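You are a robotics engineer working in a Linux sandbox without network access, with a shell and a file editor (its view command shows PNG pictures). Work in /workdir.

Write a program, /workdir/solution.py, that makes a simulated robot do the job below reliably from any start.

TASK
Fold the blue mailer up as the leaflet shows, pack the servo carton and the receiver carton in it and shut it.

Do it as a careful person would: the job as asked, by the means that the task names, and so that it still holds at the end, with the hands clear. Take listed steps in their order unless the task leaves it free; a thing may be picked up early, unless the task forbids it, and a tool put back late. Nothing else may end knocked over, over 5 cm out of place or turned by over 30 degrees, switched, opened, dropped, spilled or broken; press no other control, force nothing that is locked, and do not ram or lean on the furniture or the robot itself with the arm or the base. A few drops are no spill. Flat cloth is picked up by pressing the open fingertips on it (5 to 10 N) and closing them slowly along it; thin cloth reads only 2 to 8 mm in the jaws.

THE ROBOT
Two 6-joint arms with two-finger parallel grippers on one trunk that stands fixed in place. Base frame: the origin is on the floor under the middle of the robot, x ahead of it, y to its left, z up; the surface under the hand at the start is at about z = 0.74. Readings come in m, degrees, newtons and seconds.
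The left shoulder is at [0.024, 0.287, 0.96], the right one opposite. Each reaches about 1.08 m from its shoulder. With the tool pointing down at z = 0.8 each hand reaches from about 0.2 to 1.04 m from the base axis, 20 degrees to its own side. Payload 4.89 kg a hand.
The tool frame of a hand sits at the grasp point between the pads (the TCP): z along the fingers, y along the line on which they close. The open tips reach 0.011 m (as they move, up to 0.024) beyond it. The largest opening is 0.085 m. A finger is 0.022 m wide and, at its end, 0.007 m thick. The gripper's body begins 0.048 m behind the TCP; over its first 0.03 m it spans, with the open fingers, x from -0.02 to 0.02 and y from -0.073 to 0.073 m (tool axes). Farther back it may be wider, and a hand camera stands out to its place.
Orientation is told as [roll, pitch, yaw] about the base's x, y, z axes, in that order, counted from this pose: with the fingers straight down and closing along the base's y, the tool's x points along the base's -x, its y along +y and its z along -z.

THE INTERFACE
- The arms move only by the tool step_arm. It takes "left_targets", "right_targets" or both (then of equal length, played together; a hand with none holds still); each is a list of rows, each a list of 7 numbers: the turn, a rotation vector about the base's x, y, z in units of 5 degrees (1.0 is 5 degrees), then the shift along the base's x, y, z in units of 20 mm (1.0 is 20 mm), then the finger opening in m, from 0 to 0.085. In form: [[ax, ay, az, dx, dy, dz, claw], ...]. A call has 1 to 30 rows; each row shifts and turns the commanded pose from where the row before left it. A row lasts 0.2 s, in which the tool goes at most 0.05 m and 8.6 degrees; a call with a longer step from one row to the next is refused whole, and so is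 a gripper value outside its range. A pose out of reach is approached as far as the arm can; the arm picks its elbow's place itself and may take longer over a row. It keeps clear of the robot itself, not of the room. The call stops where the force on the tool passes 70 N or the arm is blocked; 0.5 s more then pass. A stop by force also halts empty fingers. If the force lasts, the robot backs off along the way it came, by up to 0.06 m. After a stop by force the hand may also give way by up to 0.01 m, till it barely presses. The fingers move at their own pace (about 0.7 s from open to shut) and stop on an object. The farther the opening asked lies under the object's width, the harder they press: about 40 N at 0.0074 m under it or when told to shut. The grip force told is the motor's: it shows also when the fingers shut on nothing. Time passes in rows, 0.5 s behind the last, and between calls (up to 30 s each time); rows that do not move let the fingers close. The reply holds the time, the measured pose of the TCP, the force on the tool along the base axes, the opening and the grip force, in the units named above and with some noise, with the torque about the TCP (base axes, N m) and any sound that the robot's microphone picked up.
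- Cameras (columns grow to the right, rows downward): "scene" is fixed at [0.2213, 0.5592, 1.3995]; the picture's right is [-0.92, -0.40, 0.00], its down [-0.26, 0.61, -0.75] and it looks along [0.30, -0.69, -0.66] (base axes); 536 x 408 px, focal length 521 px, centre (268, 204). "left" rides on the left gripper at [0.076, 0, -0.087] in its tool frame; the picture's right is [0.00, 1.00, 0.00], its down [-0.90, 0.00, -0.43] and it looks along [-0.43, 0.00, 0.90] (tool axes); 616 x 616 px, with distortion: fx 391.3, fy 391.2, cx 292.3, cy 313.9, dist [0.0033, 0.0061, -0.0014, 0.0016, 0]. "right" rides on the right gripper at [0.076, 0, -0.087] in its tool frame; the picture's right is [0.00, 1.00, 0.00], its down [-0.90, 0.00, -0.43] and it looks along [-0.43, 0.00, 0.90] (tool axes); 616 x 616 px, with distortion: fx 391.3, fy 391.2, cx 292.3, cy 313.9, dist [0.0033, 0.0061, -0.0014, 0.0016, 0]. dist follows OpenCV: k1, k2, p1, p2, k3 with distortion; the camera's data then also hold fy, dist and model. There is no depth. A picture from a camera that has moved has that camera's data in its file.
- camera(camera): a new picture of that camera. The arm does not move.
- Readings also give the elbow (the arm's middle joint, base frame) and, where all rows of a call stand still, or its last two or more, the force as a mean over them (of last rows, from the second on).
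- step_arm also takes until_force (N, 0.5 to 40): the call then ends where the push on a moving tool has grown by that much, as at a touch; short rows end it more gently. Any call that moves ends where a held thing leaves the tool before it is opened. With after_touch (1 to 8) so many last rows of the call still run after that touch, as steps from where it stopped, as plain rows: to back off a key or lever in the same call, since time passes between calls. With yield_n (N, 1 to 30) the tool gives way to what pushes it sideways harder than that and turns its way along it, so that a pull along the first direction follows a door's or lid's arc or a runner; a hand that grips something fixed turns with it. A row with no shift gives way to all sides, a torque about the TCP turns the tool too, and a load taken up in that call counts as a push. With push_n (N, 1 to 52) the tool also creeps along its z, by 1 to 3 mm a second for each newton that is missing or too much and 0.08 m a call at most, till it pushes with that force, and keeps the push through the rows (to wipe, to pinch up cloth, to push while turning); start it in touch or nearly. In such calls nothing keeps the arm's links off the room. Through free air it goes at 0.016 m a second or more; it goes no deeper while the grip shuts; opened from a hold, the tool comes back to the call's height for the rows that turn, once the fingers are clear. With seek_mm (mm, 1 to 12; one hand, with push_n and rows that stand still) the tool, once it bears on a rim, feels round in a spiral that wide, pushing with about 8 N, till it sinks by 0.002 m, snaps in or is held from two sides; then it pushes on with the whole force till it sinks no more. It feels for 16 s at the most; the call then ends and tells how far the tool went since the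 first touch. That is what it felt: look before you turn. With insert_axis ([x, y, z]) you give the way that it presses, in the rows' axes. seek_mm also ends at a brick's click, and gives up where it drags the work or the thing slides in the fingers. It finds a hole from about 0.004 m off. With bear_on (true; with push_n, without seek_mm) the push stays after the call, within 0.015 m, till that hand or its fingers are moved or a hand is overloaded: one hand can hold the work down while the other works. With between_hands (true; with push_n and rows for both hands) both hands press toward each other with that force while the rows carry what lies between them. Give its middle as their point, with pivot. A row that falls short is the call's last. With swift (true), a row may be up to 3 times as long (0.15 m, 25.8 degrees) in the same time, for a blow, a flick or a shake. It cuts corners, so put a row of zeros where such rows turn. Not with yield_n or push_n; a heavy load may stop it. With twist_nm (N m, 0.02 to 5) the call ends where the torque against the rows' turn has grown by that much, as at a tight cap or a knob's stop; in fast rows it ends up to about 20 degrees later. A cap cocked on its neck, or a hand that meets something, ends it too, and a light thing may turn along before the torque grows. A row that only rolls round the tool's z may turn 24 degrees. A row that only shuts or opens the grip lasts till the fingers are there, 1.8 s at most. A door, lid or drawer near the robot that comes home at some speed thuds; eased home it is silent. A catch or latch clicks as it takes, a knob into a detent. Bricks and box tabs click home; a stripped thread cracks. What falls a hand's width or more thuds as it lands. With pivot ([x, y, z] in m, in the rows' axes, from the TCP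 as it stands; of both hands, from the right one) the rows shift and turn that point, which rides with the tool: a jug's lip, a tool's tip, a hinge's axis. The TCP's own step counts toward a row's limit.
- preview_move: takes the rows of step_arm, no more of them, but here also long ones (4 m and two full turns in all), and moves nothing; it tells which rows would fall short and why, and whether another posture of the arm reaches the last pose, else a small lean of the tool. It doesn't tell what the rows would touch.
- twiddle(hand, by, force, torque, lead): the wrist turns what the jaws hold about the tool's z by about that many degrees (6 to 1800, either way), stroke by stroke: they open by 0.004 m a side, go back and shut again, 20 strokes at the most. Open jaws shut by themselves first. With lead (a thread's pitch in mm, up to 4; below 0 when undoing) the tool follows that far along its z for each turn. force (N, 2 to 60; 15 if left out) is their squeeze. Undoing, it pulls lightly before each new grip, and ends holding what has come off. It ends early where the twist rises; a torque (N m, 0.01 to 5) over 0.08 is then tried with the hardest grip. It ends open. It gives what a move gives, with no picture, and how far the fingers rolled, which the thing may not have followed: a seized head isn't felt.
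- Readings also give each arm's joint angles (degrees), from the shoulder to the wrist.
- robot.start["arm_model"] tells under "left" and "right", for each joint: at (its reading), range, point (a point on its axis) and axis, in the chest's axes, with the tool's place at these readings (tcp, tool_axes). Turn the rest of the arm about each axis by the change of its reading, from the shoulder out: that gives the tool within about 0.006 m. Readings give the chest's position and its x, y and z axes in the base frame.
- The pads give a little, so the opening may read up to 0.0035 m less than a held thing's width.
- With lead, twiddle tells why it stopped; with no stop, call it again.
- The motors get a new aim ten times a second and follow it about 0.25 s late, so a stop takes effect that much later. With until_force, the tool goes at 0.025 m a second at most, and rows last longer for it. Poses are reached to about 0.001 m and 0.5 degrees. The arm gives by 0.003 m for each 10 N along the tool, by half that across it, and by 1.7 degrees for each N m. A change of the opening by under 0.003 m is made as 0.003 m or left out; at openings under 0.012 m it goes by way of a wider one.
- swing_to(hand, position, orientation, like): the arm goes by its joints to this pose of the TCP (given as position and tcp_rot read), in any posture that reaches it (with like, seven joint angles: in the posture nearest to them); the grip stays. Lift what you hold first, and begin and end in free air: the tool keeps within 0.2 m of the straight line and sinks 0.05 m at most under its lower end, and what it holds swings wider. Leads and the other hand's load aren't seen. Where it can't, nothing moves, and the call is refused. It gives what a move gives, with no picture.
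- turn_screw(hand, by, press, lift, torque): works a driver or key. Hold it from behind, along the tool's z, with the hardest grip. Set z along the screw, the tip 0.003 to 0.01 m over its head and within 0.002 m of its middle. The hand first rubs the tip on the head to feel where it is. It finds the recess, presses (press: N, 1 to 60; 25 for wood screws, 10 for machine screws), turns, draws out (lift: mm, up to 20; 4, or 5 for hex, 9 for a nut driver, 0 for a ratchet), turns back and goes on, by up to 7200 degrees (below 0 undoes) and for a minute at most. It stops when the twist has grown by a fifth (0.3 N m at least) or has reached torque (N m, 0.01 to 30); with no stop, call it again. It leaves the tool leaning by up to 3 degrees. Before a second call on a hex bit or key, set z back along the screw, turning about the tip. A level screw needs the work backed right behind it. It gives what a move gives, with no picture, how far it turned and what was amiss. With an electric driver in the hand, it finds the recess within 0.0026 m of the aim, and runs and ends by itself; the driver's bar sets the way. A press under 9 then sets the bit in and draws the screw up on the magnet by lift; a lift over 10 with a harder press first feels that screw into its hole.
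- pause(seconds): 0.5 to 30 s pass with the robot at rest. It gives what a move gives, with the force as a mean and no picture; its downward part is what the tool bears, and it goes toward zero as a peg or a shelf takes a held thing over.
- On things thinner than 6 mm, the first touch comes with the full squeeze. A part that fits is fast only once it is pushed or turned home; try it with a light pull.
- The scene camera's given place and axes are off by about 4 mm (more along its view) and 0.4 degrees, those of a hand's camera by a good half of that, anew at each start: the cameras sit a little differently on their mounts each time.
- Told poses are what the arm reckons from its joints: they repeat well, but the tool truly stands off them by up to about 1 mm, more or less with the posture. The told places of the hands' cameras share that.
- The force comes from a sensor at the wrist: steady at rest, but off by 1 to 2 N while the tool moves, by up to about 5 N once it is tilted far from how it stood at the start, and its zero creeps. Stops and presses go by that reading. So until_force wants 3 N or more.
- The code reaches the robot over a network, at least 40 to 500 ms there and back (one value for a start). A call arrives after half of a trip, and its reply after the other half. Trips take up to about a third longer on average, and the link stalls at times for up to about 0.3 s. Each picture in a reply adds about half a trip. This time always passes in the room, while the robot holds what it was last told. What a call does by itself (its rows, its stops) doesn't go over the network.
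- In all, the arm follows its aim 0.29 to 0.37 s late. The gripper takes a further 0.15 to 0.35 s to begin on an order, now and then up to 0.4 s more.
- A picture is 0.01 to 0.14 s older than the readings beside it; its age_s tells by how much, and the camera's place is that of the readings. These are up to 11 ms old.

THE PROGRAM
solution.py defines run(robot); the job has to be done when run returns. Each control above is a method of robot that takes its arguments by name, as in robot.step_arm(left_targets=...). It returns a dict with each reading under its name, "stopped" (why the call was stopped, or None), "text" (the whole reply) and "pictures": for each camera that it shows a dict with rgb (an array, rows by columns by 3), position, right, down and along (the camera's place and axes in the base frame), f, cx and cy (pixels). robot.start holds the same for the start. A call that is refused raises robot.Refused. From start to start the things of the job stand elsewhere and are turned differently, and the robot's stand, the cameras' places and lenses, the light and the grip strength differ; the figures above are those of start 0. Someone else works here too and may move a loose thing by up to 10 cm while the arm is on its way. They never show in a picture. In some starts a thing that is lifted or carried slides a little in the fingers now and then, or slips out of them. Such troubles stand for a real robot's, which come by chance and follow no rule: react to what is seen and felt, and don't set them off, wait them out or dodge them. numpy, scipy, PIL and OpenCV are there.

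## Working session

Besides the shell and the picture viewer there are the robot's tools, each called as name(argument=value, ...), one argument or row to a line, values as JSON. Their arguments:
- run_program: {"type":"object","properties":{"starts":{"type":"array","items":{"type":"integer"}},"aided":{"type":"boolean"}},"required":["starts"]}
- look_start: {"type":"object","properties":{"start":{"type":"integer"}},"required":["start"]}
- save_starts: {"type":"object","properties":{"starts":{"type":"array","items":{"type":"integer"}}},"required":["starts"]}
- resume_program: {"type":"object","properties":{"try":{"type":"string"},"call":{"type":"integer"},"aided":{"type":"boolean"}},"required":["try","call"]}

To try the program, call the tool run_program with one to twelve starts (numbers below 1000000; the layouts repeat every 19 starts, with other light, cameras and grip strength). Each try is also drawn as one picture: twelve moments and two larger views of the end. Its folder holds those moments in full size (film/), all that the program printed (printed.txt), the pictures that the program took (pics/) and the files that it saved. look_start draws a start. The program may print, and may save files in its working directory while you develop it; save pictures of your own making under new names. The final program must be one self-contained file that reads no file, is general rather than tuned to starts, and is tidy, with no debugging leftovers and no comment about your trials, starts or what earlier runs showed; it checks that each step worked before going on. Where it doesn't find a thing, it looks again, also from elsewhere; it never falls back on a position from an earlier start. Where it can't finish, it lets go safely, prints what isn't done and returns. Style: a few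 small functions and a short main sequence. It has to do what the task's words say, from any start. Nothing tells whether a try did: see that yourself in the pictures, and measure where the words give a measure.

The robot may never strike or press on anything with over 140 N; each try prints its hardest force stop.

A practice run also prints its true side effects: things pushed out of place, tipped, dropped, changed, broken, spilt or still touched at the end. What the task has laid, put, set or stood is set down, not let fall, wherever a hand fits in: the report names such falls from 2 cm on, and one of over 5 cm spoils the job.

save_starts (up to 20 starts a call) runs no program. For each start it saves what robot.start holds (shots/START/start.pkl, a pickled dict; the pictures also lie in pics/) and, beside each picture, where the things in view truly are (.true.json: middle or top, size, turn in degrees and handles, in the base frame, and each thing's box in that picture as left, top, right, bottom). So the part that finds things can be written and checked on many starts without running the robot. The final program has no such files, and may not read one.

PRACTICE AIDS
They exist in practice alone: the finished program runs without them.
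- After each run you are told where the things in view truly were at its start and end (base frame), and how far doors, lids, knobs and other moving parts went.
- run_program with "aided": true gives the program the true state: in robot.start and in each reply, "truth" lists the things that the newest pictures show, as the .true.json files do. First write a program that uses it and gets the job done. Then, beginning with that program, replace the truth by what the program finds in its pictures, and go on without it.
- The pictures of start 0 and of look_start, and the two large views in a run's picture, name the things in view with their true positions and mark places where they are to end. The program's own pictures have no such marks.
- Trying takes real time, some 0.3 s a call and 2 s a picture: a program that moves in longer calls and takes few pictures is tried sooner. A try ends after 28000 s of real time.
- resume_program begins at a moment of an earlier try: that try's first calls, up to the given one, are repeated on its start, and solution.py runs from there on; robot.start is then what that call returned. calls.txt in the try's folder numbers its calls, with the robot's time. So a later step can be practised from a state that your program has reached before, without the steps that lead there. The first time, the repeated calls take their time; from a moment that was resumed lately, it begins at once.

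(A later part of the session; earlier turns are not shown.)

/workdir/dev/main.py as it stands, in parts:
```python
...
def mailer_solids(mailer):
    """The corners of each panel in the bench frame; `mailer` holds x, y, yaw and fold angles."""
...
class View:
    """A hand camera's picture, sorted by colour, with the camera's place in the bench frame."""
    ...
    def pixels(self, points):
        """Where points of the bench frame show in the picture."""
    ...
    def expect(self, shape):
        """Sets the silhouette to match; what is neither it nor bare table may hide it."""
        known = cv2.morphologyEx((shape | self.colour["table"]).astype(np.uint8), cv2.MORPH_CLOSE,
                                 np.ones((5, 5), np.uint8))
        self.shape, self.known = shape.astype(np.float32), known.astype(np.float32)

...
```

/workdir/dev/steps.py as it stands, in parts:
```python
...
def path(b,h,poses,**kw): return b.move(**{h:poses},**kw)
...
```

run_program(
  starts=[0,9,16,4],
  aided=true,
)

```text
start 0: the program ran to its end; ended at 354 s after 146 calls; force stops 0; side effects: spares box is still touched; picture: runs/045_start0/film.png
truly, at the start (base frame, m): blue mailer middle [0.491, -0.07, 0.741], turned 157.0 degrees; servo carton middle [0.455, 0.192, 0.749], turned -44.0 degrees; blue mailer inside top [0.489, -0.073, 0.743], turned 157.0 degrees; receiver carton middle [0.545, -0.372, 0.748], turned 70.0 degrees; blue mailer left lid wing middle [0.524, -0.274, 0.741], turned to 0.0 degrees (shut 90.0, open 0.0); blue mailer tuck flap middle [0.39, -0.306, 0.741], turned to -0.0 degrees (shut 90.0, open 0.0); blue mailer lid middle [0.423, -0.23, 0.741], turned to -0.0 degrees (shut 90.0, open 0.0); blue mailer left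 back ear middle [0.567, -0.197, 0.741], turned to 0.0 degrees (shut 90.0, open 0.0); blue mailer back wall middle [0.456, -0.151, 0.741], turned to -0.0 degrees (shut 90.0, open 0.0); blue mailer front wall middle [0.525, 0.011, 0.741], turned to 0.0 degrees (shut 90.0, open 0.0); blue mailer right front ear middle [0.415, 0.057, 0.741], turned to -0.0 degrees (shut 90.0, open 0.0); blue mailer left wall top middle [0.643, -0.134, 0.741], turned to 0.0 degrees (shut 90.0, open 0.0); blue mailer left outer wall middle [0.611, -0.121, 0.741], turned to -0.0 degrees (shut 90.0, open 0.0); blue mailer left inner wall middle [0.674, -0.148, 0.741], turned to 0.0 degrees (shut 90.0, open 0.0); blue mailer right lid wing middle [0.321, -0.187, 0.741], turned to 0.0 degrees (shut 90.0, open 0.0); blue mailer left front ear middle [0.635, -0.037, 0.741], turned to -0.0 degrees (shut 90.0, open 0.0)
truly, at the end (base frame, m): blue mailer middle [0.46, 0.005, 0.741], turned -87.0 degrees; blue mailer inside top [0.464, 0.005, 0.743], turned -87.0 degrees; blue mailer front wall middle [0.402, 0.002, 0.773], turned to 86.4 degrees (shut 90.0, open 0.0); blue mailer back wall middle [0.52, 0.008, 0.773], turned to 84.7 degrees (shut 90.0, open 0.0); blue mailer right outer wall middle [0.467, -0.125, 0.742], turned to 0.1 degrees (shut 90.0, open 0.0); blue mailer right front ear middle [0.397, -0.116, 0.771], turned to -24.9 degrees (shut 90.0, open 0.0); blue mailer right back ear middle [0.538, -0.108, 0.77], turned to -30.3 degrees (shut 90.0, open 0.0); blue mailer lid middle [0.527, 0.008, 0.859], turned to 1.0 degrees (shut 90.0, open 0.0); blue mailer left front ear middle [0.385, 0.119, 0.771], turned to -24.9 degrees (shut 90.0, open 0.0); blue mailer right lid wing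 middle [0.532, -0.102, 0.859], turned to 0.9 degrees (shut 90.0, open 0.0); blue mailer left back ear middle [0.49, 0.102, 0.774], turned to 88.2 degrees (shut 90.0, open 0.0); blue mailer left inner wall middle [0.45, 0.204, 0.742], turned to -0.0 degrees (shut 90.0, open 0.0); blue mailer left wall top middle [0.452, 0.169, 0.742], turned to 1.1 degrees (shut 90.0, open 0.0); blue mailer right inner wall middle [0.47, -0.194, 0.742], turned to -0.0 degrees (shut 90.0, open 0.0); blue mailer left outer wall middle [0.454, 0.134, 0.741], turned to 0.0 degrees (shut 90.0, open 0.0); blue mailer left lid wing middle [0.521, 0.118, 0.859], turned to 0.2 degrees (shut 90.0, open 0.0)
truly, parts that move: blue mailer left lid wing turns from 90 (shut) to 0 (open) degrees: 0 at the start, 0 to 0.2 on the way, 0.2 at the end; blue mailer tuck flap turns from 90 (shut) to 0 (open) degrees: -0 at the start, -0 to 1.3 on the way, 1 at the end; blue mailer lid turns from 90 (shut) to 0 (open) degrees: -0 at the start, -0 to 6.6 on the way, 1 at the end; blue mailer left back ear turns from 90 (shut) to 0 (open) degrees: 0 at the start, -62.9 to 150.5 on the way, 88.2 at the end; blue mailer back wall turns from 90 (shut) to 0 (open) degrees: -0 at the start, -0 to 157.9 on the way, 84.7 at the end; blue mailer front wall turns from 90 (shut) to 0 (open) degrees: 0 at the start, 0 to 154.7 on the way, 86.4 at the end; blue mailer right front ear turns from 90 (shut) to 0 (open) degrees: -0 at the start, -52 to -0 on the way, -24.9 at the end; blue mailer left wall top turns from 90 (shut) to 0 (open) degrees: 0 at the start, 0 to 1.7 on the way, 1.1 at the end

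start 9: the program ran to its end; ended at 862 s after 401 calls; force stops 1, the hardest at 70 N; side effects: none; picture: runs/045_start9/film.png
truly, at the start (base frame, m): blue mailer middle [0.613, 0.124, 0.741], turned -49.0 degrees; servo carton middle [0.524, 0.417, 0.749], turned 2.0 degrees; blue mailer inside top [0.616, 0.127, 0.743], turned -49.0 degrees; receiver carton middle [0.776, -0.216, 0.748], turned 6.0 degrees; blue mailer left lid wing middle [0.674, 0.322, 0.741], turned to 0.0 degrees (shut 90.0, open 0.0); blue mailer right front ear middle [0.625, -0.023, 0.741], turned to -0.0 degrees (shut 90.0, open 0.0); blue mailer left back ear middle [0.6, 0.272, 0.741], turned to 0.0 degrees (shut 90.0, open 0.0); blue mailer front wall middle [0.546, 0.067, 0.741], turned to 0.0 degrees (shut 90.0, open 0.0); blue mailer left inner wall middle [0.483, 0.275, 0.741], turned to 0.0 degrees (shut 90.0, open 0.0); blue mailer left wall top middle [0.505, 0.249, 0.741], turned to 0.0 degrees (shut 90.0, open 0.0); blue mailer lid middle [0.745, 0.238, 0.741], turned to -0.0 degrees (shut 90.0, open 0.0); blue mailer left outer wall middle [0.528, 0.223, 0.741], turned to -0.0 degrees (shut 90.0, open 0.0); blue mailer right outer wall middle [0.698, 0.026, 0.741], turned to -0.0 degrees (shut 90.0, open 0.0); blue mailer right wall top middle [0.72, -0.001, 0.741], turned to 0.0 degrees (shut 90.0, open 0.0); blue mailer tuck flap middle [0.808, 0.292, 0.741], turned to -0.0 degrees (shut 90.0, open 0.0); blue mailer back wall middle [0.68, 0.182, 0.741], turned to -0.0 degrees (shut 90.0, open 0.0)
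truly, at the end (base frame, m): blue mailer middle [0.564, 0.005, 0.741], turned -88.0 degrees; servo carton middle [0.559, 0.033, 0.752], turned 2.0 degrees; receiver carton middle [0.561, -0.024, 0.751], turned 2.0 degrees; blue mailer left lid wing middle [0.558, 0.091, 0.819], turned to 91.9 degrees (shut 90.0, open 0.0); blue mailer right lid wing middle [0.563, -0.081, 0.819], turned to 94.0 degrees (shut 90.0, open 0.0); blue mailer left wall top middle [0.561, 0.1, 0.805], turned to 82.2 degrees (shut 90.0, open 0.0); blue mailer right wall top middle [0.566, -0.09, 0.805], turned to 81.3 degrees (shut 90.0, open 0.0); blue mailer left outer wall middle [0.561, 0.103, 0.773], turned to 89.6 degrees (shut 90.0, open 0.0); blue mailer right outer wall middle [0.567, -0.094, 0.773], turned to 89.6 degrees (shut 90.0, open 0.0); blue mailer left inner wall middle [0.561, 0.096, 0.774], turned to 97.1 degrees (shut 90.0, open 0.0); blue mailer right inner wall middle [0.566, -0.087, 0.775], turned to 98.0 degrees (shut 90.0, open 0.0); blue mailer tuck flap middle [0.505, 0.003, 0.862], turned to 56.0 degrees (shut 90.0, open 0.0); blue mailer lid middle [0.575, 0.005, 0.838], turned to 51.7 degrees (shut 90.0, open 0.0); blue mailer front wall middle [0.507, 0.003, 0.773], turned to 89.9 degrees (shut 90.0, open 0.0); blue mailer back wall middle [0.62, 0.006, 0.773], turned to 91.2 degrees (shut 90.0, open 0.0)
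truly, parts that move: blue mailer left lid wing turns from 90 (shut) to 0 (open) degrees: 0 at the start, 0 to 157.8 on the way, 91.9 at the end; blue mailer right front ear turns from 90 (shut) to 0 (open) degrees: -0 at the start, -46.9 to 150 on the way, 89.5 at the end; blue mailer left back ear turns from 90 (shut) to 0 (open) degrees: 0 at the start, -57.1 to 149.2 on the way, 89.5 at the end; blue mailer front wall turns from 90 (shut) to 0 (open) degrees: 0 at the start, 0 to 153.3 on the way, 89.9 at the end; blue mailer left inner wall turns from 90 (shut) to 0 (open) degrees: 0 at the start, 0 to 109.6 on the way, 97.1 at the end; blue mailer left wall top turns from 90 (shut) to 0 (open) degrees: 0 at the start, 0 to 91.8 on the way, 82.2 at the end; blue mailer lid turns from 90 (shut) to 0 (open) degrees: -0 at the start, -5.3 to 85 on the way, 51.7 at the end; blue mailer left outer wall turns from 90 (shut) to 0 (open) degrees: -0 at the start, -0.2 to 90.4 on the way, 89.6 at the end

start 16: the program ran to its end; ended at 828 s after 385 calls; force stops 0; side effects: none; picture: runs/045_start16/film.png
truly, at the start (base frame, m): blue mailer middle [0.615, -0.09, 0.741], turned 32.0 degrees; servo carton middle [0.682, 0.242, 0.749], turned 25.0 degrees; blue mailer inside top [0.613, -0.086, 0.743], turned 32.0 degrees; receiver carton middle [0.558, -0.404, 0.748], turned 47.0 degrees; blue mailer left front ear middle [0.559, -0.227, 0.741], turned to -0.0 degrees (shut 90.0, open 0.0); blue mailer tuck flap middle [0.48, 0.129, 0.741], turned to -0.0 degrees (shut 90.0, open 0.0); blue mailer right lid wing middle [0.617, 0.117, 0.741], turned to 0.0 degrees (shut 90.0, open 0.0); blue mailer lid middle [0.524, 0.059, 0.741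], turned to -0.0 degrees (shut 90.0, open 0.0); blue mailer front wall middle [0.662, -0.164, 0.741], turned to 0.0 degrees (shut 90.0, open 0.0); blue mailer left outer wall middle [0.505, -0.158, 0.741], turned to -0.0 degrees (shut 90.0, open 0.0); blue mailer left wall top middle [0.475, -0.177, 0.741], turned to 0.0 degrees (shut 90.0, open 0.0); blue mailer back wall middle [0.569, -0.015, 0.741], turned to -0.0 degrees (shut 90.0, open 0.0); blue mailer right back ear middle [0.672, 0.047, 0.741], turned to 0.0 degrees (shut 90.0, open 0.0); blue mailer left inner wall middle [0.446, -0.195, 0.741], turned to 0.0 degrees (shut 90.0, open 0.0); blue mailer left lid wing middle [0.43, 0.001, 0.741], turned to 0.0 degrees (shut 90.0, open 0.0); blue mailer left back ear middle [0.468, -0.079, 0.741], turned to 0.0 degrees (shut 90.0, open 0.0)
truly, at the end (base frame, m): blue mailer middle [0.56, 0.002, 0.741], turned -90.0 degrees; servo carton middle [0.556, 0.033, 0.752], turned 0.0 degrees; receiver carton middle [0.559, -0.026, 0.751], turned 0.0 degrees; blue mailer left lid wing middle [0.556, 0.088, 0.819], turned to 92.1 degrees (shut 90.0, open 0.0); blue mailer right lid wing middle [0.557, -0.085, 0.819], turned to 91.9 degrees (shut 90.0, open 0.0); blue mailer left wall top middle [0.559, 0.097, 0.805], turned to 79.5 degrees (shut 90.0, open 0.0); blue mailer right wall top middle [0.56, -0.094, 0.805], turned to 80.5 degrees (shut 90.0, open 0.0); blue mailer left outer wall middle [0.559, 0.1, 0.773], turned to 89.7 degrees (shut 90.0, open 0.0); blue mailer right outer wall middle [0.56, -0.097, 0.773], turned to 89.6 degrees (shut 90.0, open 0.0); blue mailer left inner wall middle [0.559, 0.093, 0.775], turned to 99.7 degrees (shut 90.0, open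 0.0); blue mailer right inner wall middle [0.56, -0.09, 0.775], turned to 98.8 degrees (shut 90.0, open 0.0); blue mailer tuck flap middle [0.501, 0.001, 0.862], turned to 55.4 degrees (shut 90.0, open 0.0); blue mailer lid middle [0.571, 0.002, 0.838], turned to 51.9 degrees (shut 90.0, open 0.0); blue mailer front wall middle [0.503, 0.001, 0.773], turned to 90.0 degrees (shut 90.0, open 0.0); blue mailer back wall middle [0.615, 0.002, 0.773], turned to 91.2 degrees (shut 90.0, open 0.0)
truly, parts that move: blue mailer left front ear turns from 90 (shut) to 0 (open) degrees: -0 at the start, -51.5 to 150.9 on the way, 89.5 at the end; blue mailer tuck flap turns from 90 (shut) to 0 (open) degrees: -0 at the start, -0.5 to 105 on the way, 55.4 at the end; blue mailer right lid wing turns from 90 (shut) to 0 (open) degrees: 0 at the start, 0 to 158.7 on the way, 91.9 at the end; blue mailer lid turns from 90 (shut) to 0 (open) degrees: -0 at the start, -4.8 to 85.1 on the way, 51.9 at the end; blue mailer front wall turns from 90 (shut) to 0 (open) degrees: 0 at the start, 0 to 154.6 on the way, 90 at the end; blue mailer left outer wall turns from 90 (shut) to 0 (open) degrees: -0 at the start, -0.2 to 90.4 on the way, 89.7 at the end; blue mailer left wall top turns from 90 (shut) to 0 (open) degrees: 0 at the start, 0 to 83 on the way, 79.5 at the end; blue mailer back wall turns from 90 (shut) to 0 (open) degrees: -0 at the start, -0 to 154.9 on the way, 91.2 at the end

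start 4: the program ran to its end; ended at 135 s after 69 calls; force stops 0; side effects: none; picture: runs/045_start4/film.png
truly, at the start (base frame, m): blue mailer middle [0.4, -0.068, 0.741], turned -67.0 degrees; servo carton middle [0.429, 0.238, 0.749], turned 56.0 degrees; blue mailer inside top [0.404, -0.067, 0.743], turned -67.0 degrees; receiver carton middle [0.375, -0.463, 0.748], turned -168.0 degrees; blue mailer tuck flap middle [0.638, 0.031, 0.741], turned to -0.0 degrees (shut 90.0, open 0.0); blue mailer lid middle [0.561, -0.001, 0.741], turned to -0.0 degrees (shut 90.0, open 0.0); blue mailer left lid wing middle [0.519, 0.101, 0.741], turned to 0.0 degrees (shut 90.0, open 0.0); leaflet middle [0.855, -0.048, 0.873], turned -87.0 degrees; blue mailer right inner wall middle [0.477, -0.252, 0.741], turned to 0.0 degrees (shut 90.0, open 0.0); blue mailer right lid wing middle [0.604, -0.102, 0.741], turned to 0.0 degrees (shut 90.0, open 0.0); blue mailer back wall middle [0.482, -0.034, 0.741], turned to -0.0 degrees (shut 90.0, open 0.0); blue mailer left back ear middle [0.434, 0.076, 0.741], turned to 0.0 degrees (shut 90.0, open 0.0); blue mailer right wall top middle [0.464, -0.22, 0.741], turned to 0.0 degrees (shut 90.0, open 0.0); blue mailer right outer wall middle [0.45, -0.188, 0.741], turned to -0.0 degrees (shut 90.0, open 0.0); blue mailer right back ear middle [0.526, -0.145, 0.741], turned to 0.0 degrees (shut 90.0, open 0.0); blue mailer right front ear middle [0.367, -0.212, 0.741], turned to -0.0 degrees (shut 90.0, open 0.0)
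truly, at the end (base frame, m): blue mailer middle [0.402, -0.068, 0.742], turned -67.0 degrees; blue mailer inside top [0.405, -0.066, 0.743], turned -67.0 degrees; receiver carton middle [0.375, -0.463, 0.748], turned -168.0 degrees; blue mailer front wall middle [0.321, -0.102, 0.743], turned to 2.3 degrees (shut 90.0, open 0.0); blue mailer right front ear middle [0.37, -0.212, 0.743], turned to 0.0 degrees (shut 90.0, open 0.0); blue mailer right outer wall middle [0.453, -0.187, 0.742], turned to 0.0 degrees (shut 90.0, open 0.0); blue mailer right wall top middle [0.467, -0.219, 0.742], turned to -0.0 degrees (shut 90.0, open 0.0); blue mailer back wall middle [0.483, -0.033, 0.742], turned to 0.0 degrees (shut 90.0, open 0.0); blue mailer left front ear middle [0.275, 0.008, 0.743], turned to 0.0 degrees (shut 90.0, open 0.0); blue mailer right back ear middle [0.529, -0.144, 0.742], turned to 0.0 degrees (shut 90.0, open 0.0); blue mailer left outer wall middle [0.35, 0.052, 0.742], turned to 0.2 degrees (shut 90.0, open 0.0); blue mailer right inner wall middle [0.481, -0.251, 0.742], turned to -0.0 degrees (shut 90.0, open 0.0); blue mailer left wall top middle [0.337, 0.084, 0.742], turned to -0.0 degrees (shut 90.0, open 0.0); blue mailer left back ear middle [0.434, 0.077, 0.742], turned to 0.0 degrees (shut 90.0, open 0.0); blue mailer lid middle [0.562, 0.001, 0.742], turned to -0.0 degrees (shut 90.0, open 0.0); blue mailer left inner wall middle [0.323, 0.115, 0.742], turned to -0.0 degrees (shut 90.0, open 0.0)
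truly, parts that move: blue mailer tuck flap turns from 90 (shut) to 0 (open) degrees: -0 at the start, -0 to -0 on the way, -0 at the end; blue mailer lid turns from 90 (shut) to 0 (open) degrees: -0 at the start, -0 to -0 on the way, -0 at the end; blue mailer left lid wing turns from 90 (shut) to 0 (open) degrees: 0 at the start, 0 to 0 on the way, 0 at the end; blue mailer right inner wall turns from 90 (shut) to 0 (open) degrees: 0 at the start, 0 to 0 on the way, -0 at the end; blue mailer right lid wing turns from 90 (shut) to 0 (open) degrees: 0 at the start, 0 to 0 on the way, 0 at the end; blue mailer back wall turns from 90 (shut) to 0 (open) degrees: -0 at the start, -0 to -0 on the way, 0 at the end; blue mailer left back ear turns from 90 (shut) to 0 (open) degrees: 0 at the start, 0 to 0 on the way, 0 at the end; blue mailer right wall top turns from 90 (shut) to 0 (open) degrees: 0 at the start, 0 to 0 on the way, -0 at the end
```

```bash
cd /workdir; for d in $(ls -d runs/* | tail -4); do echo "#### $d"; cat $d/log.txt | grep -v "^== \|carton (" | sed 's/np.float64//g' | cut -c1-230; done
```

```text
#### runs/045_start0
edges 260.0 745.0 {'x': (70.0), 'y': (495.0), 'yaw': -115} {'servo carton': array([-190.2,  454.7,    0. ]), 'receiver carton': array([368. , 547.3,   0. ])}
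#56 t103 look[lr] raise_walls (70,491,-113) a0.98 cpu0 err(0.2,-0.1,0.1)  | true 
#62 t116 look[l] grab_front_wall (72,490,-113) a0.99 cpu0 err(1.8,-1.2,-0.0)  | true 
#86 t167 look[r] tip_base (-2,387,0) a0.98 cpu0 err(-1.6,1.7,0.2)  | true back=2 front=88
#104 t216 look[lr] raise_walls (-1,455,0) a0.99 cpu1 err(-0.6,1.1,0.2) front+3 back+2 | true back=40 front=49
#110 t228 look[r] raise_walls (-2,457,0) a0.98 cpu0 err(-1.8,3.5,-0.1)  | true back=40 front=49 Lt=2
#122 t277 look[r] raise_walls (-1,458,-1) a0.97 cpu0 err(0.2,4.6,-0.6) back+3 | true lid=2 Lbe=-30 back=94 front=49 Lt=2 Rbe=-30
#133 t316 look[lr] raise_walls (-2,458,1) a0.95 cpu1 err(-0.7,1.9,0.4) front-4 back+1 | true lid=2 Lbe=-30 back=93 front=91 Rfe=-25 Lfe=-25 Rbe=-30
#140 t331 look[l] fold_ears (-6,465,5) a0.98 cpu0 err(-1.8,5.1,1.7)  | true Lbe=-30 back=90 front=87 Rfe=-25 Lfe=-25 Rbe=-30
   #146 fold_ears>fold_ear ["left hand out of reach, approached as far as the arm can: row 5 (row 5: the arm would meet the robot's body; short by 0.019 m and 1.0 degrees)"]
!! #146 Trouble a pose is out of reach in move
EXC Trouble('a pose is out of reach') [('fold_ears', 765), ('fold_ear', 752), ('follow', 380), ('move', 372)]
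#### runs/045_start16
edges 405.0 875.0 {'x': (95.0), 'y': (615.0), 'yaw': 120} {'servo carton': array([-232. ,  677.1,    0. ]), 'receiver carton': array([403. , 555.4,   0. ])}
#56 t92 look[lr] raise_walls (93,616,122) a0.98 cpu0 err(2.8,0.1,-0.1)  | true 
#63 t105 look[r] grab_front_wall (91,615,122) a0.97 cpu0 err(0.6,-0.9,0.2)  | true 
#86 t150 look[l] tip_base (2,519,-0) a0.95 cpu0 err(1.4,1.6,-0.5)  | true front=87 back=2
#104 t198 look[lr] raise_walls (2,558,-1) a0.98 cpu1 err(1.8,2.1,-0.2) front+2 back+2 | true front=48 back=40
#110 t209 look[r] raise_walls (1,557,-1) a0.97 cpu0 err(0.4,1.1,-0.2)  | true front=48 Lt=2 back=40
#122 t255 look[r] raise_walls (2,558,-1) a0.96 cpu0 err(1.6,2.0,-0.4) back+3 | true lid=2 front=48 Lt=2 back=91 Rbe=-24 Lbe=-24
#133 t294 look[lr] raise_walls (0,561,-0) a0.95 cpu1 err(1.1,2.5,-0.4) front-3 back+1 | true Lfe=-25 front=91 back=91 Rbe=-24 Lbe=-24 Rfe=-25
#140 t307 look[l] fold_ears (0,566,2) a0.97 cpu0 err(2.2,6.0,0.8)  | true Lfe=-25 front=90 back=89 Rbe=-24 Lbe=-24 Rfe=-25
#155 t357 look[lr] fold_ears (-1,562,1) a0.96 cpu1 err(1.2,1.4,-0.3) front+4 back+1 Lfe-0 Lbe+20 | true Lfe=88 front=85 back=84 Rbe=-24 Lbe=86 Rfe=-24
#161 t369 look[r] fold_ears (-2,560,1) a0.93 cpu0 err(-0.7,-0.9,-0.0)  | true Lfe=88 front=85 back=84 Rbe=-24 Lbe=86 Rfe=-24
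#176 t420 look[lr] fold_ears (-1,563,1) a0.96 cpu1 err(1.2,1.8,-0.3) front+12 back+1 Rfe+0 Rbe+6 | true Lfe=88 front=86 back=82 Rbe=88 Lbe=86 Rfe=88
#183 t434 look[l] lock_sides (2,565,1) a0.96 cpu0 err(3.9,2.8,-0.0)  | true Lfe=88 front=86 back=82 Rbe=88 Lbe=86 Rfe=88
   #215 lock_sides>roll_side ['heard: click, click']
#221 t503 look[lr] lock_sides (-1,568,0) a0.95 cpu1 err(1.5,4.7,-1.0) Lo+4 Lt-0 Li+0 front+1 back+2 | true Lfe=90 front=88 Lo=90 Lt=81 back=88 Rbe=88 Li=98 Lbe=90 Rfe=88
#228 t516 look[r] lock_sides (-3,562,1) a0.92 cpu0 err(-0.9,-1.4,-0.3)  | true Lfe=90 front=88 Lo=90 Lt=81 back=88 Rbe=88 Li=98 Lbe=90 Rfe=88
   #266 lock_sides>roll_side ['heard: click, click']
#272 t592 look[lr] lock_sides (-0,571,1) a0.96 cpu1 err(1.5,7.3,-0.4) Ro-2 Rt+1 Ri-1 front-1 back+3 | true Lfe=90 front=89 Lo=90 Lt=81 back=89 Rbe=90 Li=98 Lbe=90 Ro=90 Rt=80 Ri=99 Rfe=90
#277 t597 look[lr] pack (0,564,0) a0.91 cpu0 err(2.3,-0.4,-0.5)  | true Lfe=90 front=89 Lo=90 Lt=81 back=89 Rbe=90 Li=98 Lbe=90 Ro=90 Rt=80 Ri=99 Rfe=90
#295 t629 look[lr] pack (-0,564,0) a0.89 cpu0 err(1.8,-0.2,-0.5)  | true Lfe=90 front=89 Lo=90 Lt=81 back=89 Rbe=90 Li=98 Lbe=90 Ro=90 Rt=80 Ri=99 Rfe=90
#314 t664 look[lr] fold_lid_flaps (0,564,1) a0.87 cpu0 err(2.2,-0.0,-0.4)  | true Lfe=90 front=89 Lo=90 Lt=81 back=89 Rbe=90 Li=98 Lbe=90 Ro=90 Rt=80 Ri=99 Rfe=90
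#321 t675 look[r] fold_lid_flaps (-3,562,-0) a0.88 cpu0 err(-1.0,-3.1,-1.1)  | true Lfe=90 front=89 Lo=90 Lt=81 back=89 Rbe=90 Li=99 Lbe=90 Ro=90 Rt=80 Ri=99 Rfe=90
#332 t706 look[r] fold_lid_flaps (-2,564,1) a0.86 cpu0 err(-0.3,-0.3,-0.4) tuck-5 | true Lfe=90 tuck=51 front=89 Lo=90 Lt=81 back=89 Rbe=90 Li=100 Lbe=90 Ro=90 Rt=80 Ri=99 Rfe=90
#344 t738 look[lr] fold_lid_flaps (-0,573,1) a0.87 cpu1 err(1.6,7.8,0.4) Rw-5 tuck-13 lid+5 | true Lfe=90 tuck=51 Rw=92 front=90 Lo=90 Lt=80 back=89 Rbe=90 Li=100 Lbe=90 Ro=90 Rt=80 Ri=99 Rfe=90
#349 t743 look[lr] fold_lid_flaps (0,566,2) a0.83 cpu0 err(2.2,1.4,0.6)  | true Lfe=90 tuck=51 Rw=92 front=90 Lo=90 Lt=80 back=89 Rbe=90 Li=100 Lbe=90 Ro=90 Rt=80 Ri=99 Rfe=90
#356 t754 look[l] fold_lid_flaps (4,570,2) a0.88 cpu0 err(5.9,3.9,1.2)  | true Lfe=90 tuck=51 Rw=92 front=90 Lo=90 Lt=80 back=89 Rbe=90 Li=100 Lbe=90 Ro=90 Rt=80 Ri=100 Rfe=90
#368 t785 look[lr] fold_lid_flaps (1,574,1) a0.86 cpu1 err(3.0,8.1,0.8) Lw+0 tuck-13 lid+5 | true Lfe=90 tuck=51 Rw=92 front=90 Lo=90 Lt=80 back=89 Rbe=90 Li=100 Lw=92 Lbe=90 Ro=90 Rt=80 Ri=99 Rfe=90
 #370 close_lid r(0.6,70.6,208.8) F(0.3,-0.2,0.1) o60.3 g0 tuck=51 Rw=92 Lo=90 Lt=80 back=89 Rbe=90 Li=100 Lw=92 Lbe=90 Rt=80 Ri=99
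 #371 close_lid r(0.3,-17.5,105.7) F(1.9,-2.5,2.7) o60.9 g2 tuck=102 Rw=92 lid=53 front=90 Lo=90 Lt=80 back=91 Rbe=90 Li=100 Lw=92 Lbe=90 Rt=80
 #372 close_lid r(0.5,-19.1,94.2) F(0.8,-3.5,2.3) o60.9 g2 tuck=104 Rw=92 lid=59 front=90 Lo=90 Lt=80 back=91 Rbe=90 Li=100 Lw=92 Lbe=90 Rt=80
 #373 close_lid r(0.4,-19.0,85.4) F(0.3,-2.9,2.5) o60.9 g2 tuck=105 Rw=92 lid=59 front=90 Lo=90 Lt=80 back=91 Li=100 Lw=92 Lbe=90 Rt=80 Ri=99
 #374 close_lid [l F(0.8,1.8,0.6)] r(0.3,-17.8,86.0) F(2.6,-1.9,16.5) o64.4 g10 tuck=104 Rw=92 lid=59 front=89 Lo=90 Lt=80 back=91 Li=100 Lw=92 Lbe=90 Rt=80 Ri=99
 #375 close_lid r(0.8,-37.2,77.1) F(0.5,-0.1,3.6) o85.3 g0 Lfe=90 tuck=60 Rw=92 lid=71 front=89 Lt=80 back=91 Lw=92 Lbe=90 Rt=80 Ri=99 Rfe=90
 #376 close_lid r(0.8,-39.5,70.9) F(1.1,0.4,3.5) o85.3 g0 Lfe=90 tuck=60 Rw=92 lid=82 front=89 Lt=80 back=91 Lw=92 Lbe=90 Rt=80 Ri=99 Rfe=90
 #377 close_lid r(0.7,-39.6,68.2) F(1.8,1.1,7.3) o85.6 g0 Lfe=90 tuck=55 Rw=92 lid=85 front=90 Lt=80 back=91 Lw=92 Lbe=90 Rt=80 Ri=99 Rfe=90
 #378 pause l(0.6,67.4,29.6) F(0.3,-0.9,0.4) o0.0 g22 r(0.7,-39.7,68.1) F(1.2,0.7,7.4) o85.6 g0 Lfe=90 tuck=55 Rw=92 lid=85 front=90 Lt=80 back=91 Lw=92 Lbe=90 Rt=80 Ri=99 Rfe=90
 #379 close_lid r(0.7,-41.2,104.6) F(0.4,-0.7,0.1) o85.3 g0 tuck=55 Rw=92 lid=58 front=90 Lo=90 Lt=80 back=91 Rbe=90 Li=100 Lw=92 Lbe=90 Rt=80
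#385 t828 look[lr] shut (2,558,1) a0.93 cpu1 err(3.1,-1.2,0.4) lid+1 tuck+6 | true Lfe=90 tuck=55 Rw=92 lid=52 front=90 Lo=90 Lt=80 back=91 Rbe=90 Li=100 Lw=92 Lbe=90 Ro=90 Rt=80 Ri=99 Rfe=90
#### runs/045_start4
edges 260.0 755.0 {'x': (70.0), 'y': (400.0), 'yaw': 25} {'servo carton': array([-238.3,  433.4,    0. ]), 'receiver carton': array([464.9, 378.9,   0. ])}
#43 t81 look[lr] raise_walls (70,402,23) a0.98 cpu0 err(1.8,2.0,0.2)  | true 
#50 t94 look[r] grab_front_wall (71,401,23) a0.99 cpu0 err(2.3,1.4,0.6)  | true 
!! #69 Trouble the front wall is not in the fingers in check_wall_held
EXC Trouble('the front wall is not in the fingers') [('raise_walls', 723), ('start_creases', 680), ('grab_front_wall', 623), ('check_wall_held', 629)]
#### runs/045_start9
edges 405.0 905.0 {'x': (-125.0), 'y': (615.0), 'yaw': 40} {'servo carton': array([-409.3,  521.8,    0. ]), 'receiver carton': array([216.2, 771.7,   0. ])}
#56 t94 look[lr] raise_walls (-123,613,40) a0.98 cpu0 err(0.8,0.4,-0.3)  | true 
#62 t105 look[r] grab_front_wall (-122,613,41) a0.98 cpu0 err(2.4,-0.1,0.1)  | true 
#87 t154 look[l] tip_base (0,548,0) a0.96 cpu0 err(-0.7,3.1,0.3)  | true front=87 back=2
#105 t202 look[lr] raise_walls (1,559,-1) a0.98 cpu1 err(0.8,1.5,-0.2) front+2 back+0 | true front=50 back=40
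#111 t213 look[r] raise_walls (3,559,-0) a0.98 cpu0 err(2.5,1.2,-0.3)  | true front=50 Lt=2 back=40
#123 t259 look[r] raise_walls (5,560,-1) a0.96 cpu0 err(4.1,1.9,-0.7) back+3 | true Lbe=-27 front=50 Lt=2 lid=2 back=92 Rbe=-27
#134 t297 look[lr] raise_walls (-0,562,0) a0.95 cpu1 err(0.5,1.1,-0.2) front+3 back+1 | true Rfe=-22 Lbe=-27 front=90 back=92 Lfe=-22 Rbe=-27
#141 t310 look[l] fold_ears (-8,568,3) a0.97 cpu0 err(-1.9,4.7,1.1)  | true Rfe=-22 Lbe=-27 front=89 back=90 Lfe=-22 Rbe=-27
#156 t361 look[lr] fold_ears (-6,565,2) a0.96 cpu1 err(0.1,0.9,-0.2) front+4 back+1 Lfe-1 Lbe+5 | true Rfe=-22 Lbe=87 front=84 back=84 Lfe=89 Rbe=-27
#163 t374 look[r] fold_ears (-5,564,2) a0.94 cpu0 err(1.8,-0.6,-0.1)  | true Rfe=-22 Lbe=87 front=84 back=84 Lfe=89 Rbe=-27
#178 t424 look[lr] fold_ears (-6,566,2) a0.96 cpu1 err(0.2,1.1,-0.3) front+11 back+1 Rfe+0 Rbe+13 | true Rfe=88 Lbe=87 front=85 back=84 Lfe=89 Rbe=88
#185 t439 look[l] lock_sides (-6,567,3) a0.95 cpu0 err(0.3,1.8,0.3)  | true Rfe=88 Lbe=87 front=85 back=84 Lfe=89 Rbe=88
   #217 lock_sides>roll_side ['heard: click, click']
#223 t510 look[lr] lock_sides (-6,570,1) a0.96 cpu1 err(0.6,3.9,-0.8) Lo+4 Lt-2 Li+2 front+2 back+2 | true Rfe=88 Lbe=90 front=88 Li=96 Lt=83 Lo=90 back=88 Lfe=90 Rbe=88
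#230 t523 look[r] lock_sides (-5,565,2) a0.93 cpu0 err(0.9,-1.3,-0.5)  | true Rfe=88 Lbe=90 front=88 Li=96 Lt=83 Lo=90 back=88 Lfe=90 Rbe=88
   #262 lock_sides>roll_side ['stopped in row 2 (left hand): the force on the tool passed its limit at 70 N (the readings are from after the stop); the commanded pose is now the measured one']
   #272 lock_sides>roll_side ['heard: click, click']
#278 t605 look[lr] lock_sides (-5,575,2) a0.97 cpu1 err(1.1,7.9,-0.2) Ro+2 Rt-0 Ri-0 front-1 back+3 | true Rfe=90 Lbe=90 front=89 Li=97 Lt=83 Lo=90 Ro=90 Rt=81 back=89 Ri=98 Lfe=90 Rbe=90
#283 t610 look[lr] pack (-5,568,2) a0.92 cpu0 err(0.9,0.6,-0.2)  | true Rfe=90 Lbe=90 front=89 Li=97 Lt=83 Lo=90 Ro=90 Rt=81 back=89 Ri=98 Lfe=90 Rbe=90
!! #290 Trouble the servo carton is not in the fingers in pick_carton
#311 t661 look[lr] pack (-5,567,2) a0.90 cpu0 err(1.0,0.2,-0.3)  | true Rfe=90 Lbe=90 front=89 Li=97 Lt=83 Lo=90 Ro=90 Rt=81 back=89 Ri=98 Lfe=90 Rbe=90
#330 t695 look[lr] fold_lid_flaps (-5,567,2) a0.87 cpu0 err(0.9,0.3,-0.2)  | true Rfe=90 Lbe=90 front=89 Li=97 Lt=83 Lo=90 Ro=90 Rt=81 back=89 Ri=98 Lfe=90 Rbe=90
#337 t706 look[r] fold_lid_flaps (-5,566,1) a0.88 cpu0 err(0.6,-1.6,-1.3)  | true Rfe=90 Lbe=90 front=89 Li=98 Lt=83 Lo=90 Ro=90 Rt=81 back=89 Ri=98 Lfe=90 Rbe=90
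#348 t737 look[r] fold_lid_flaps (-5,571,1) a0.86 cpu0 err(1.1,2.2,-1.0) tuck-4 | true Rfe=90 Lbe=90 front=89 Li=98 Lt=83 Lo=90 Ro=90 Rt=81 tuck=52 back=89 Ri=98 Lfe=90 Rbe=90
#360 t769 look[lr] fold_lid_flaps (-5,576,2) a0.88 cpu1 err(0.5,8.1,0.4) Rw+2 tuck-12 lid+5 | true Rfe=90 Lbe=90 front=90 Li=97 Lt=82 Lo=90 Ro=90 Rt=81 tuck=52 back=89 Ri=98 Lfe=90 Rw=94 Rbe=90
#365 t774 look[lr] fold_lid_flaps (-5,571,3) a0.84 cpu0 err(1.0,2.6,0.9)  | true Rfe=90 Lbe=90 front=90 Li=97 Lt=82 Lo=90 Ro=90 Rt=81 tuck=52 back=89 Ri=98 Lfe=90 Rw=94 Rbe=90
#372 t785 look[l] fold_lid_flaps (-5,571,3) a0.87 cpu0 err(0.9,2.7,1.5)  | true Rfe=90 Lbe=90 front=90 Li=97 Lt=82 Lo=90 Ro=90 Rt=81 tuck=52 back=89 Ri=99 Lfe=90 Rw=94 Rbe=90
#384 t818 look[lr] fold_lid_flaps (-6,577,2) a0.87 cpu1 err(0.2,7.8,0.3) Lw+4 tuck-12 lid+5 | true Lw=92 Rfe=90 Lbe=90 front=90 Li=97 Lt=82 Lo=90 Ro=90 Rt=81 tuck=52 back=89 Ri=98 Lfe=90 Rw=94 Rbe=90
 #386 close_lid r(-0.4,71.1,209.0) F(-0.0,-0.2,0.3) o60.9 g0 Lw=92 Lbe=90 Li=97 Lt=82 Lo=90 Rt=81 tuck=52 back=89 Ri=98 Rw=94 Rbe=90
 #387 close_lid [l F(0.4,2.6,1.3)] r(-0.1,-17.3,106.1) F(0.5,-1.9,4.7) o61.2 g2 Lw=92 Lbe=90 front=90 Li=97 Lt=82 lid=53 Lo=90 Rt=81 tuck=100 back=91 Rw=94 Rbe=90
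 #388 close_lid [l F(0.4,3.2,1.3)] r(-0.1,-18.1,94.9) F(0.5,-3.4,4.3) o61.2 g2 Lw=92 Lbe=90 front=90 Li=97 Lt=82 lid=59 Lo=90 Rt=81 tuck=103 back=91 Rw=94 Rbe=90
 #389 close_lid [l F(0.4,3.7,1.1)] r(0.4,-17.9,86.2) F(0.5,-2.4,4.0) o61.2 g2 Lw=92 Lbe=90 front=90 Li=97 Lt=82 lid=59 Lo=90 Rt=81 tuck=104 back=91 Ri=98 Rw=94
 #390 close_lid [l F(0.6,4.0,0.7)] r(0.1,-16.6,86.6) F(2.9,-2.5,18.6) o62.6 g10 Lw=92 Lbe=90 front=90 Li=97 Lt=82 lid=59 Lo=90 Rt=81 tuck=104 back=91 Ri=98 Rw=94
 #391 close_lid r(0.1,-35.9,77.7) F(0.4,0.8,5.2) o85.1 g1 Lw=92 Rfe=90 Lbe=90 front=89 Lt=82 lid=71 Rt=81 tuck=60 back=91 Ri=98 Lfe=90 Rw=94
 #392 close_lid r(0.4,-38.8,71.6) F(-0.3,1.3,4.3) o85.1 g1 Lw=92 Rfe=90 Lbe=90 front=89 Lt=82 lid=81 Rt=81 tuck=60 back=91 Ri=98 Lfe=90 Rw=94
 #393 close_lid r(0.4,-38.9,68.2) F(0.6,0.8,8.0) o85.8 g1 Lw=92 Rfe=90 Lbe=90 front=90 Lt=82 lid=85 Rt=81 tuck=56 back=91 Ri=98 Lfe=90 Rw=94
 #394 pause l(0.4,67.9,30.2) F(0.5,1.4,0.7) o0.0 g24 r(0.4,-38.9,68.0) F(0.3,0.9,8.2) o85.8 g1 Lw=92 Rfe=90 Lbe=90 front=90 Lt=82 lid=85 Rt=81 tuck=56 back=91 Ri=98 Lfe=90 Rw=94
 #395 close_lid r(0.6,-40.6,104.4) F(-1.0,-0.2,-0.4) o85.1 g0 Lw=92 Lbe=90 front=90 Li=97 Lt=82 lid=58 Lo=90 Rt=81 tuck=56 back=91 Rw=94 Rbe=90
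#401 t862 look[lr] shut (-3,561,2) a0.94 cpu1 err(1.8,-2.6,-0.1) lid+6 tuck+23 | true Lw=92 Rfe=90 Lbe=90 front=90 Li=97 Lt=82 lid=52 Lo=90 Ro=90 Rt=81 tuck=56 back=91 Ri=98 Lfe=90 Rw=94 Rbe=90
```

```bash
cd /workdir; cat > dev/off.py <<'E'
import sys,pickle,glob,numpy as np,cv2
sys.path.insert(0,'/workdir/dev')
import main as M
def load(run):
    V=pickle.load(open(f'/workdir/runs/{run}/views.pkl','rb'))
    for v in V: v['pic']['rgb']=cv2.imdecode(v['pic']['rgb'],1)
    return V
def mk(v,err=None):
    w=M.View(v['pic'],np.zeros(6) if err is None else err); w.expect(w.colour['blue']); return w
def overlay(w,m,zoom=1):
    im=np.ascontiguousarray(w.picture['rgb'][:,:,::-1]); im=cv2.resize(im,None,fx=zoom,fy=zoom,interpolation=cv2.INTER_CUBIC)
    for s in M.mailer_solids(m):
        cv2.polylines(im,[cv2.convexHull(np.int32(16*((w.pixels(s)+0.5)*zoom-0.5)))],True,(0,255,255),1,cv2.LINE_AA,4)
    return im[::-1,::-1]
if __name__=='__main__':
    V=load(sys.argv[1]); ims=[overlay(mk(v),v['truth']) for v in V if str(v['n']) in sys.argv[2:]]
    while len(ims)%2: ims.append(ims[0]*0)
    cv2.imwrite('/workdir/dev/m1.png',np.vstack([np.hstack(ims[i:i+2]) for i in range(0,len(ims),2)]))
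E
python dev/off.py 045_start16 174 175 366 367
```

```text
(no output)
```

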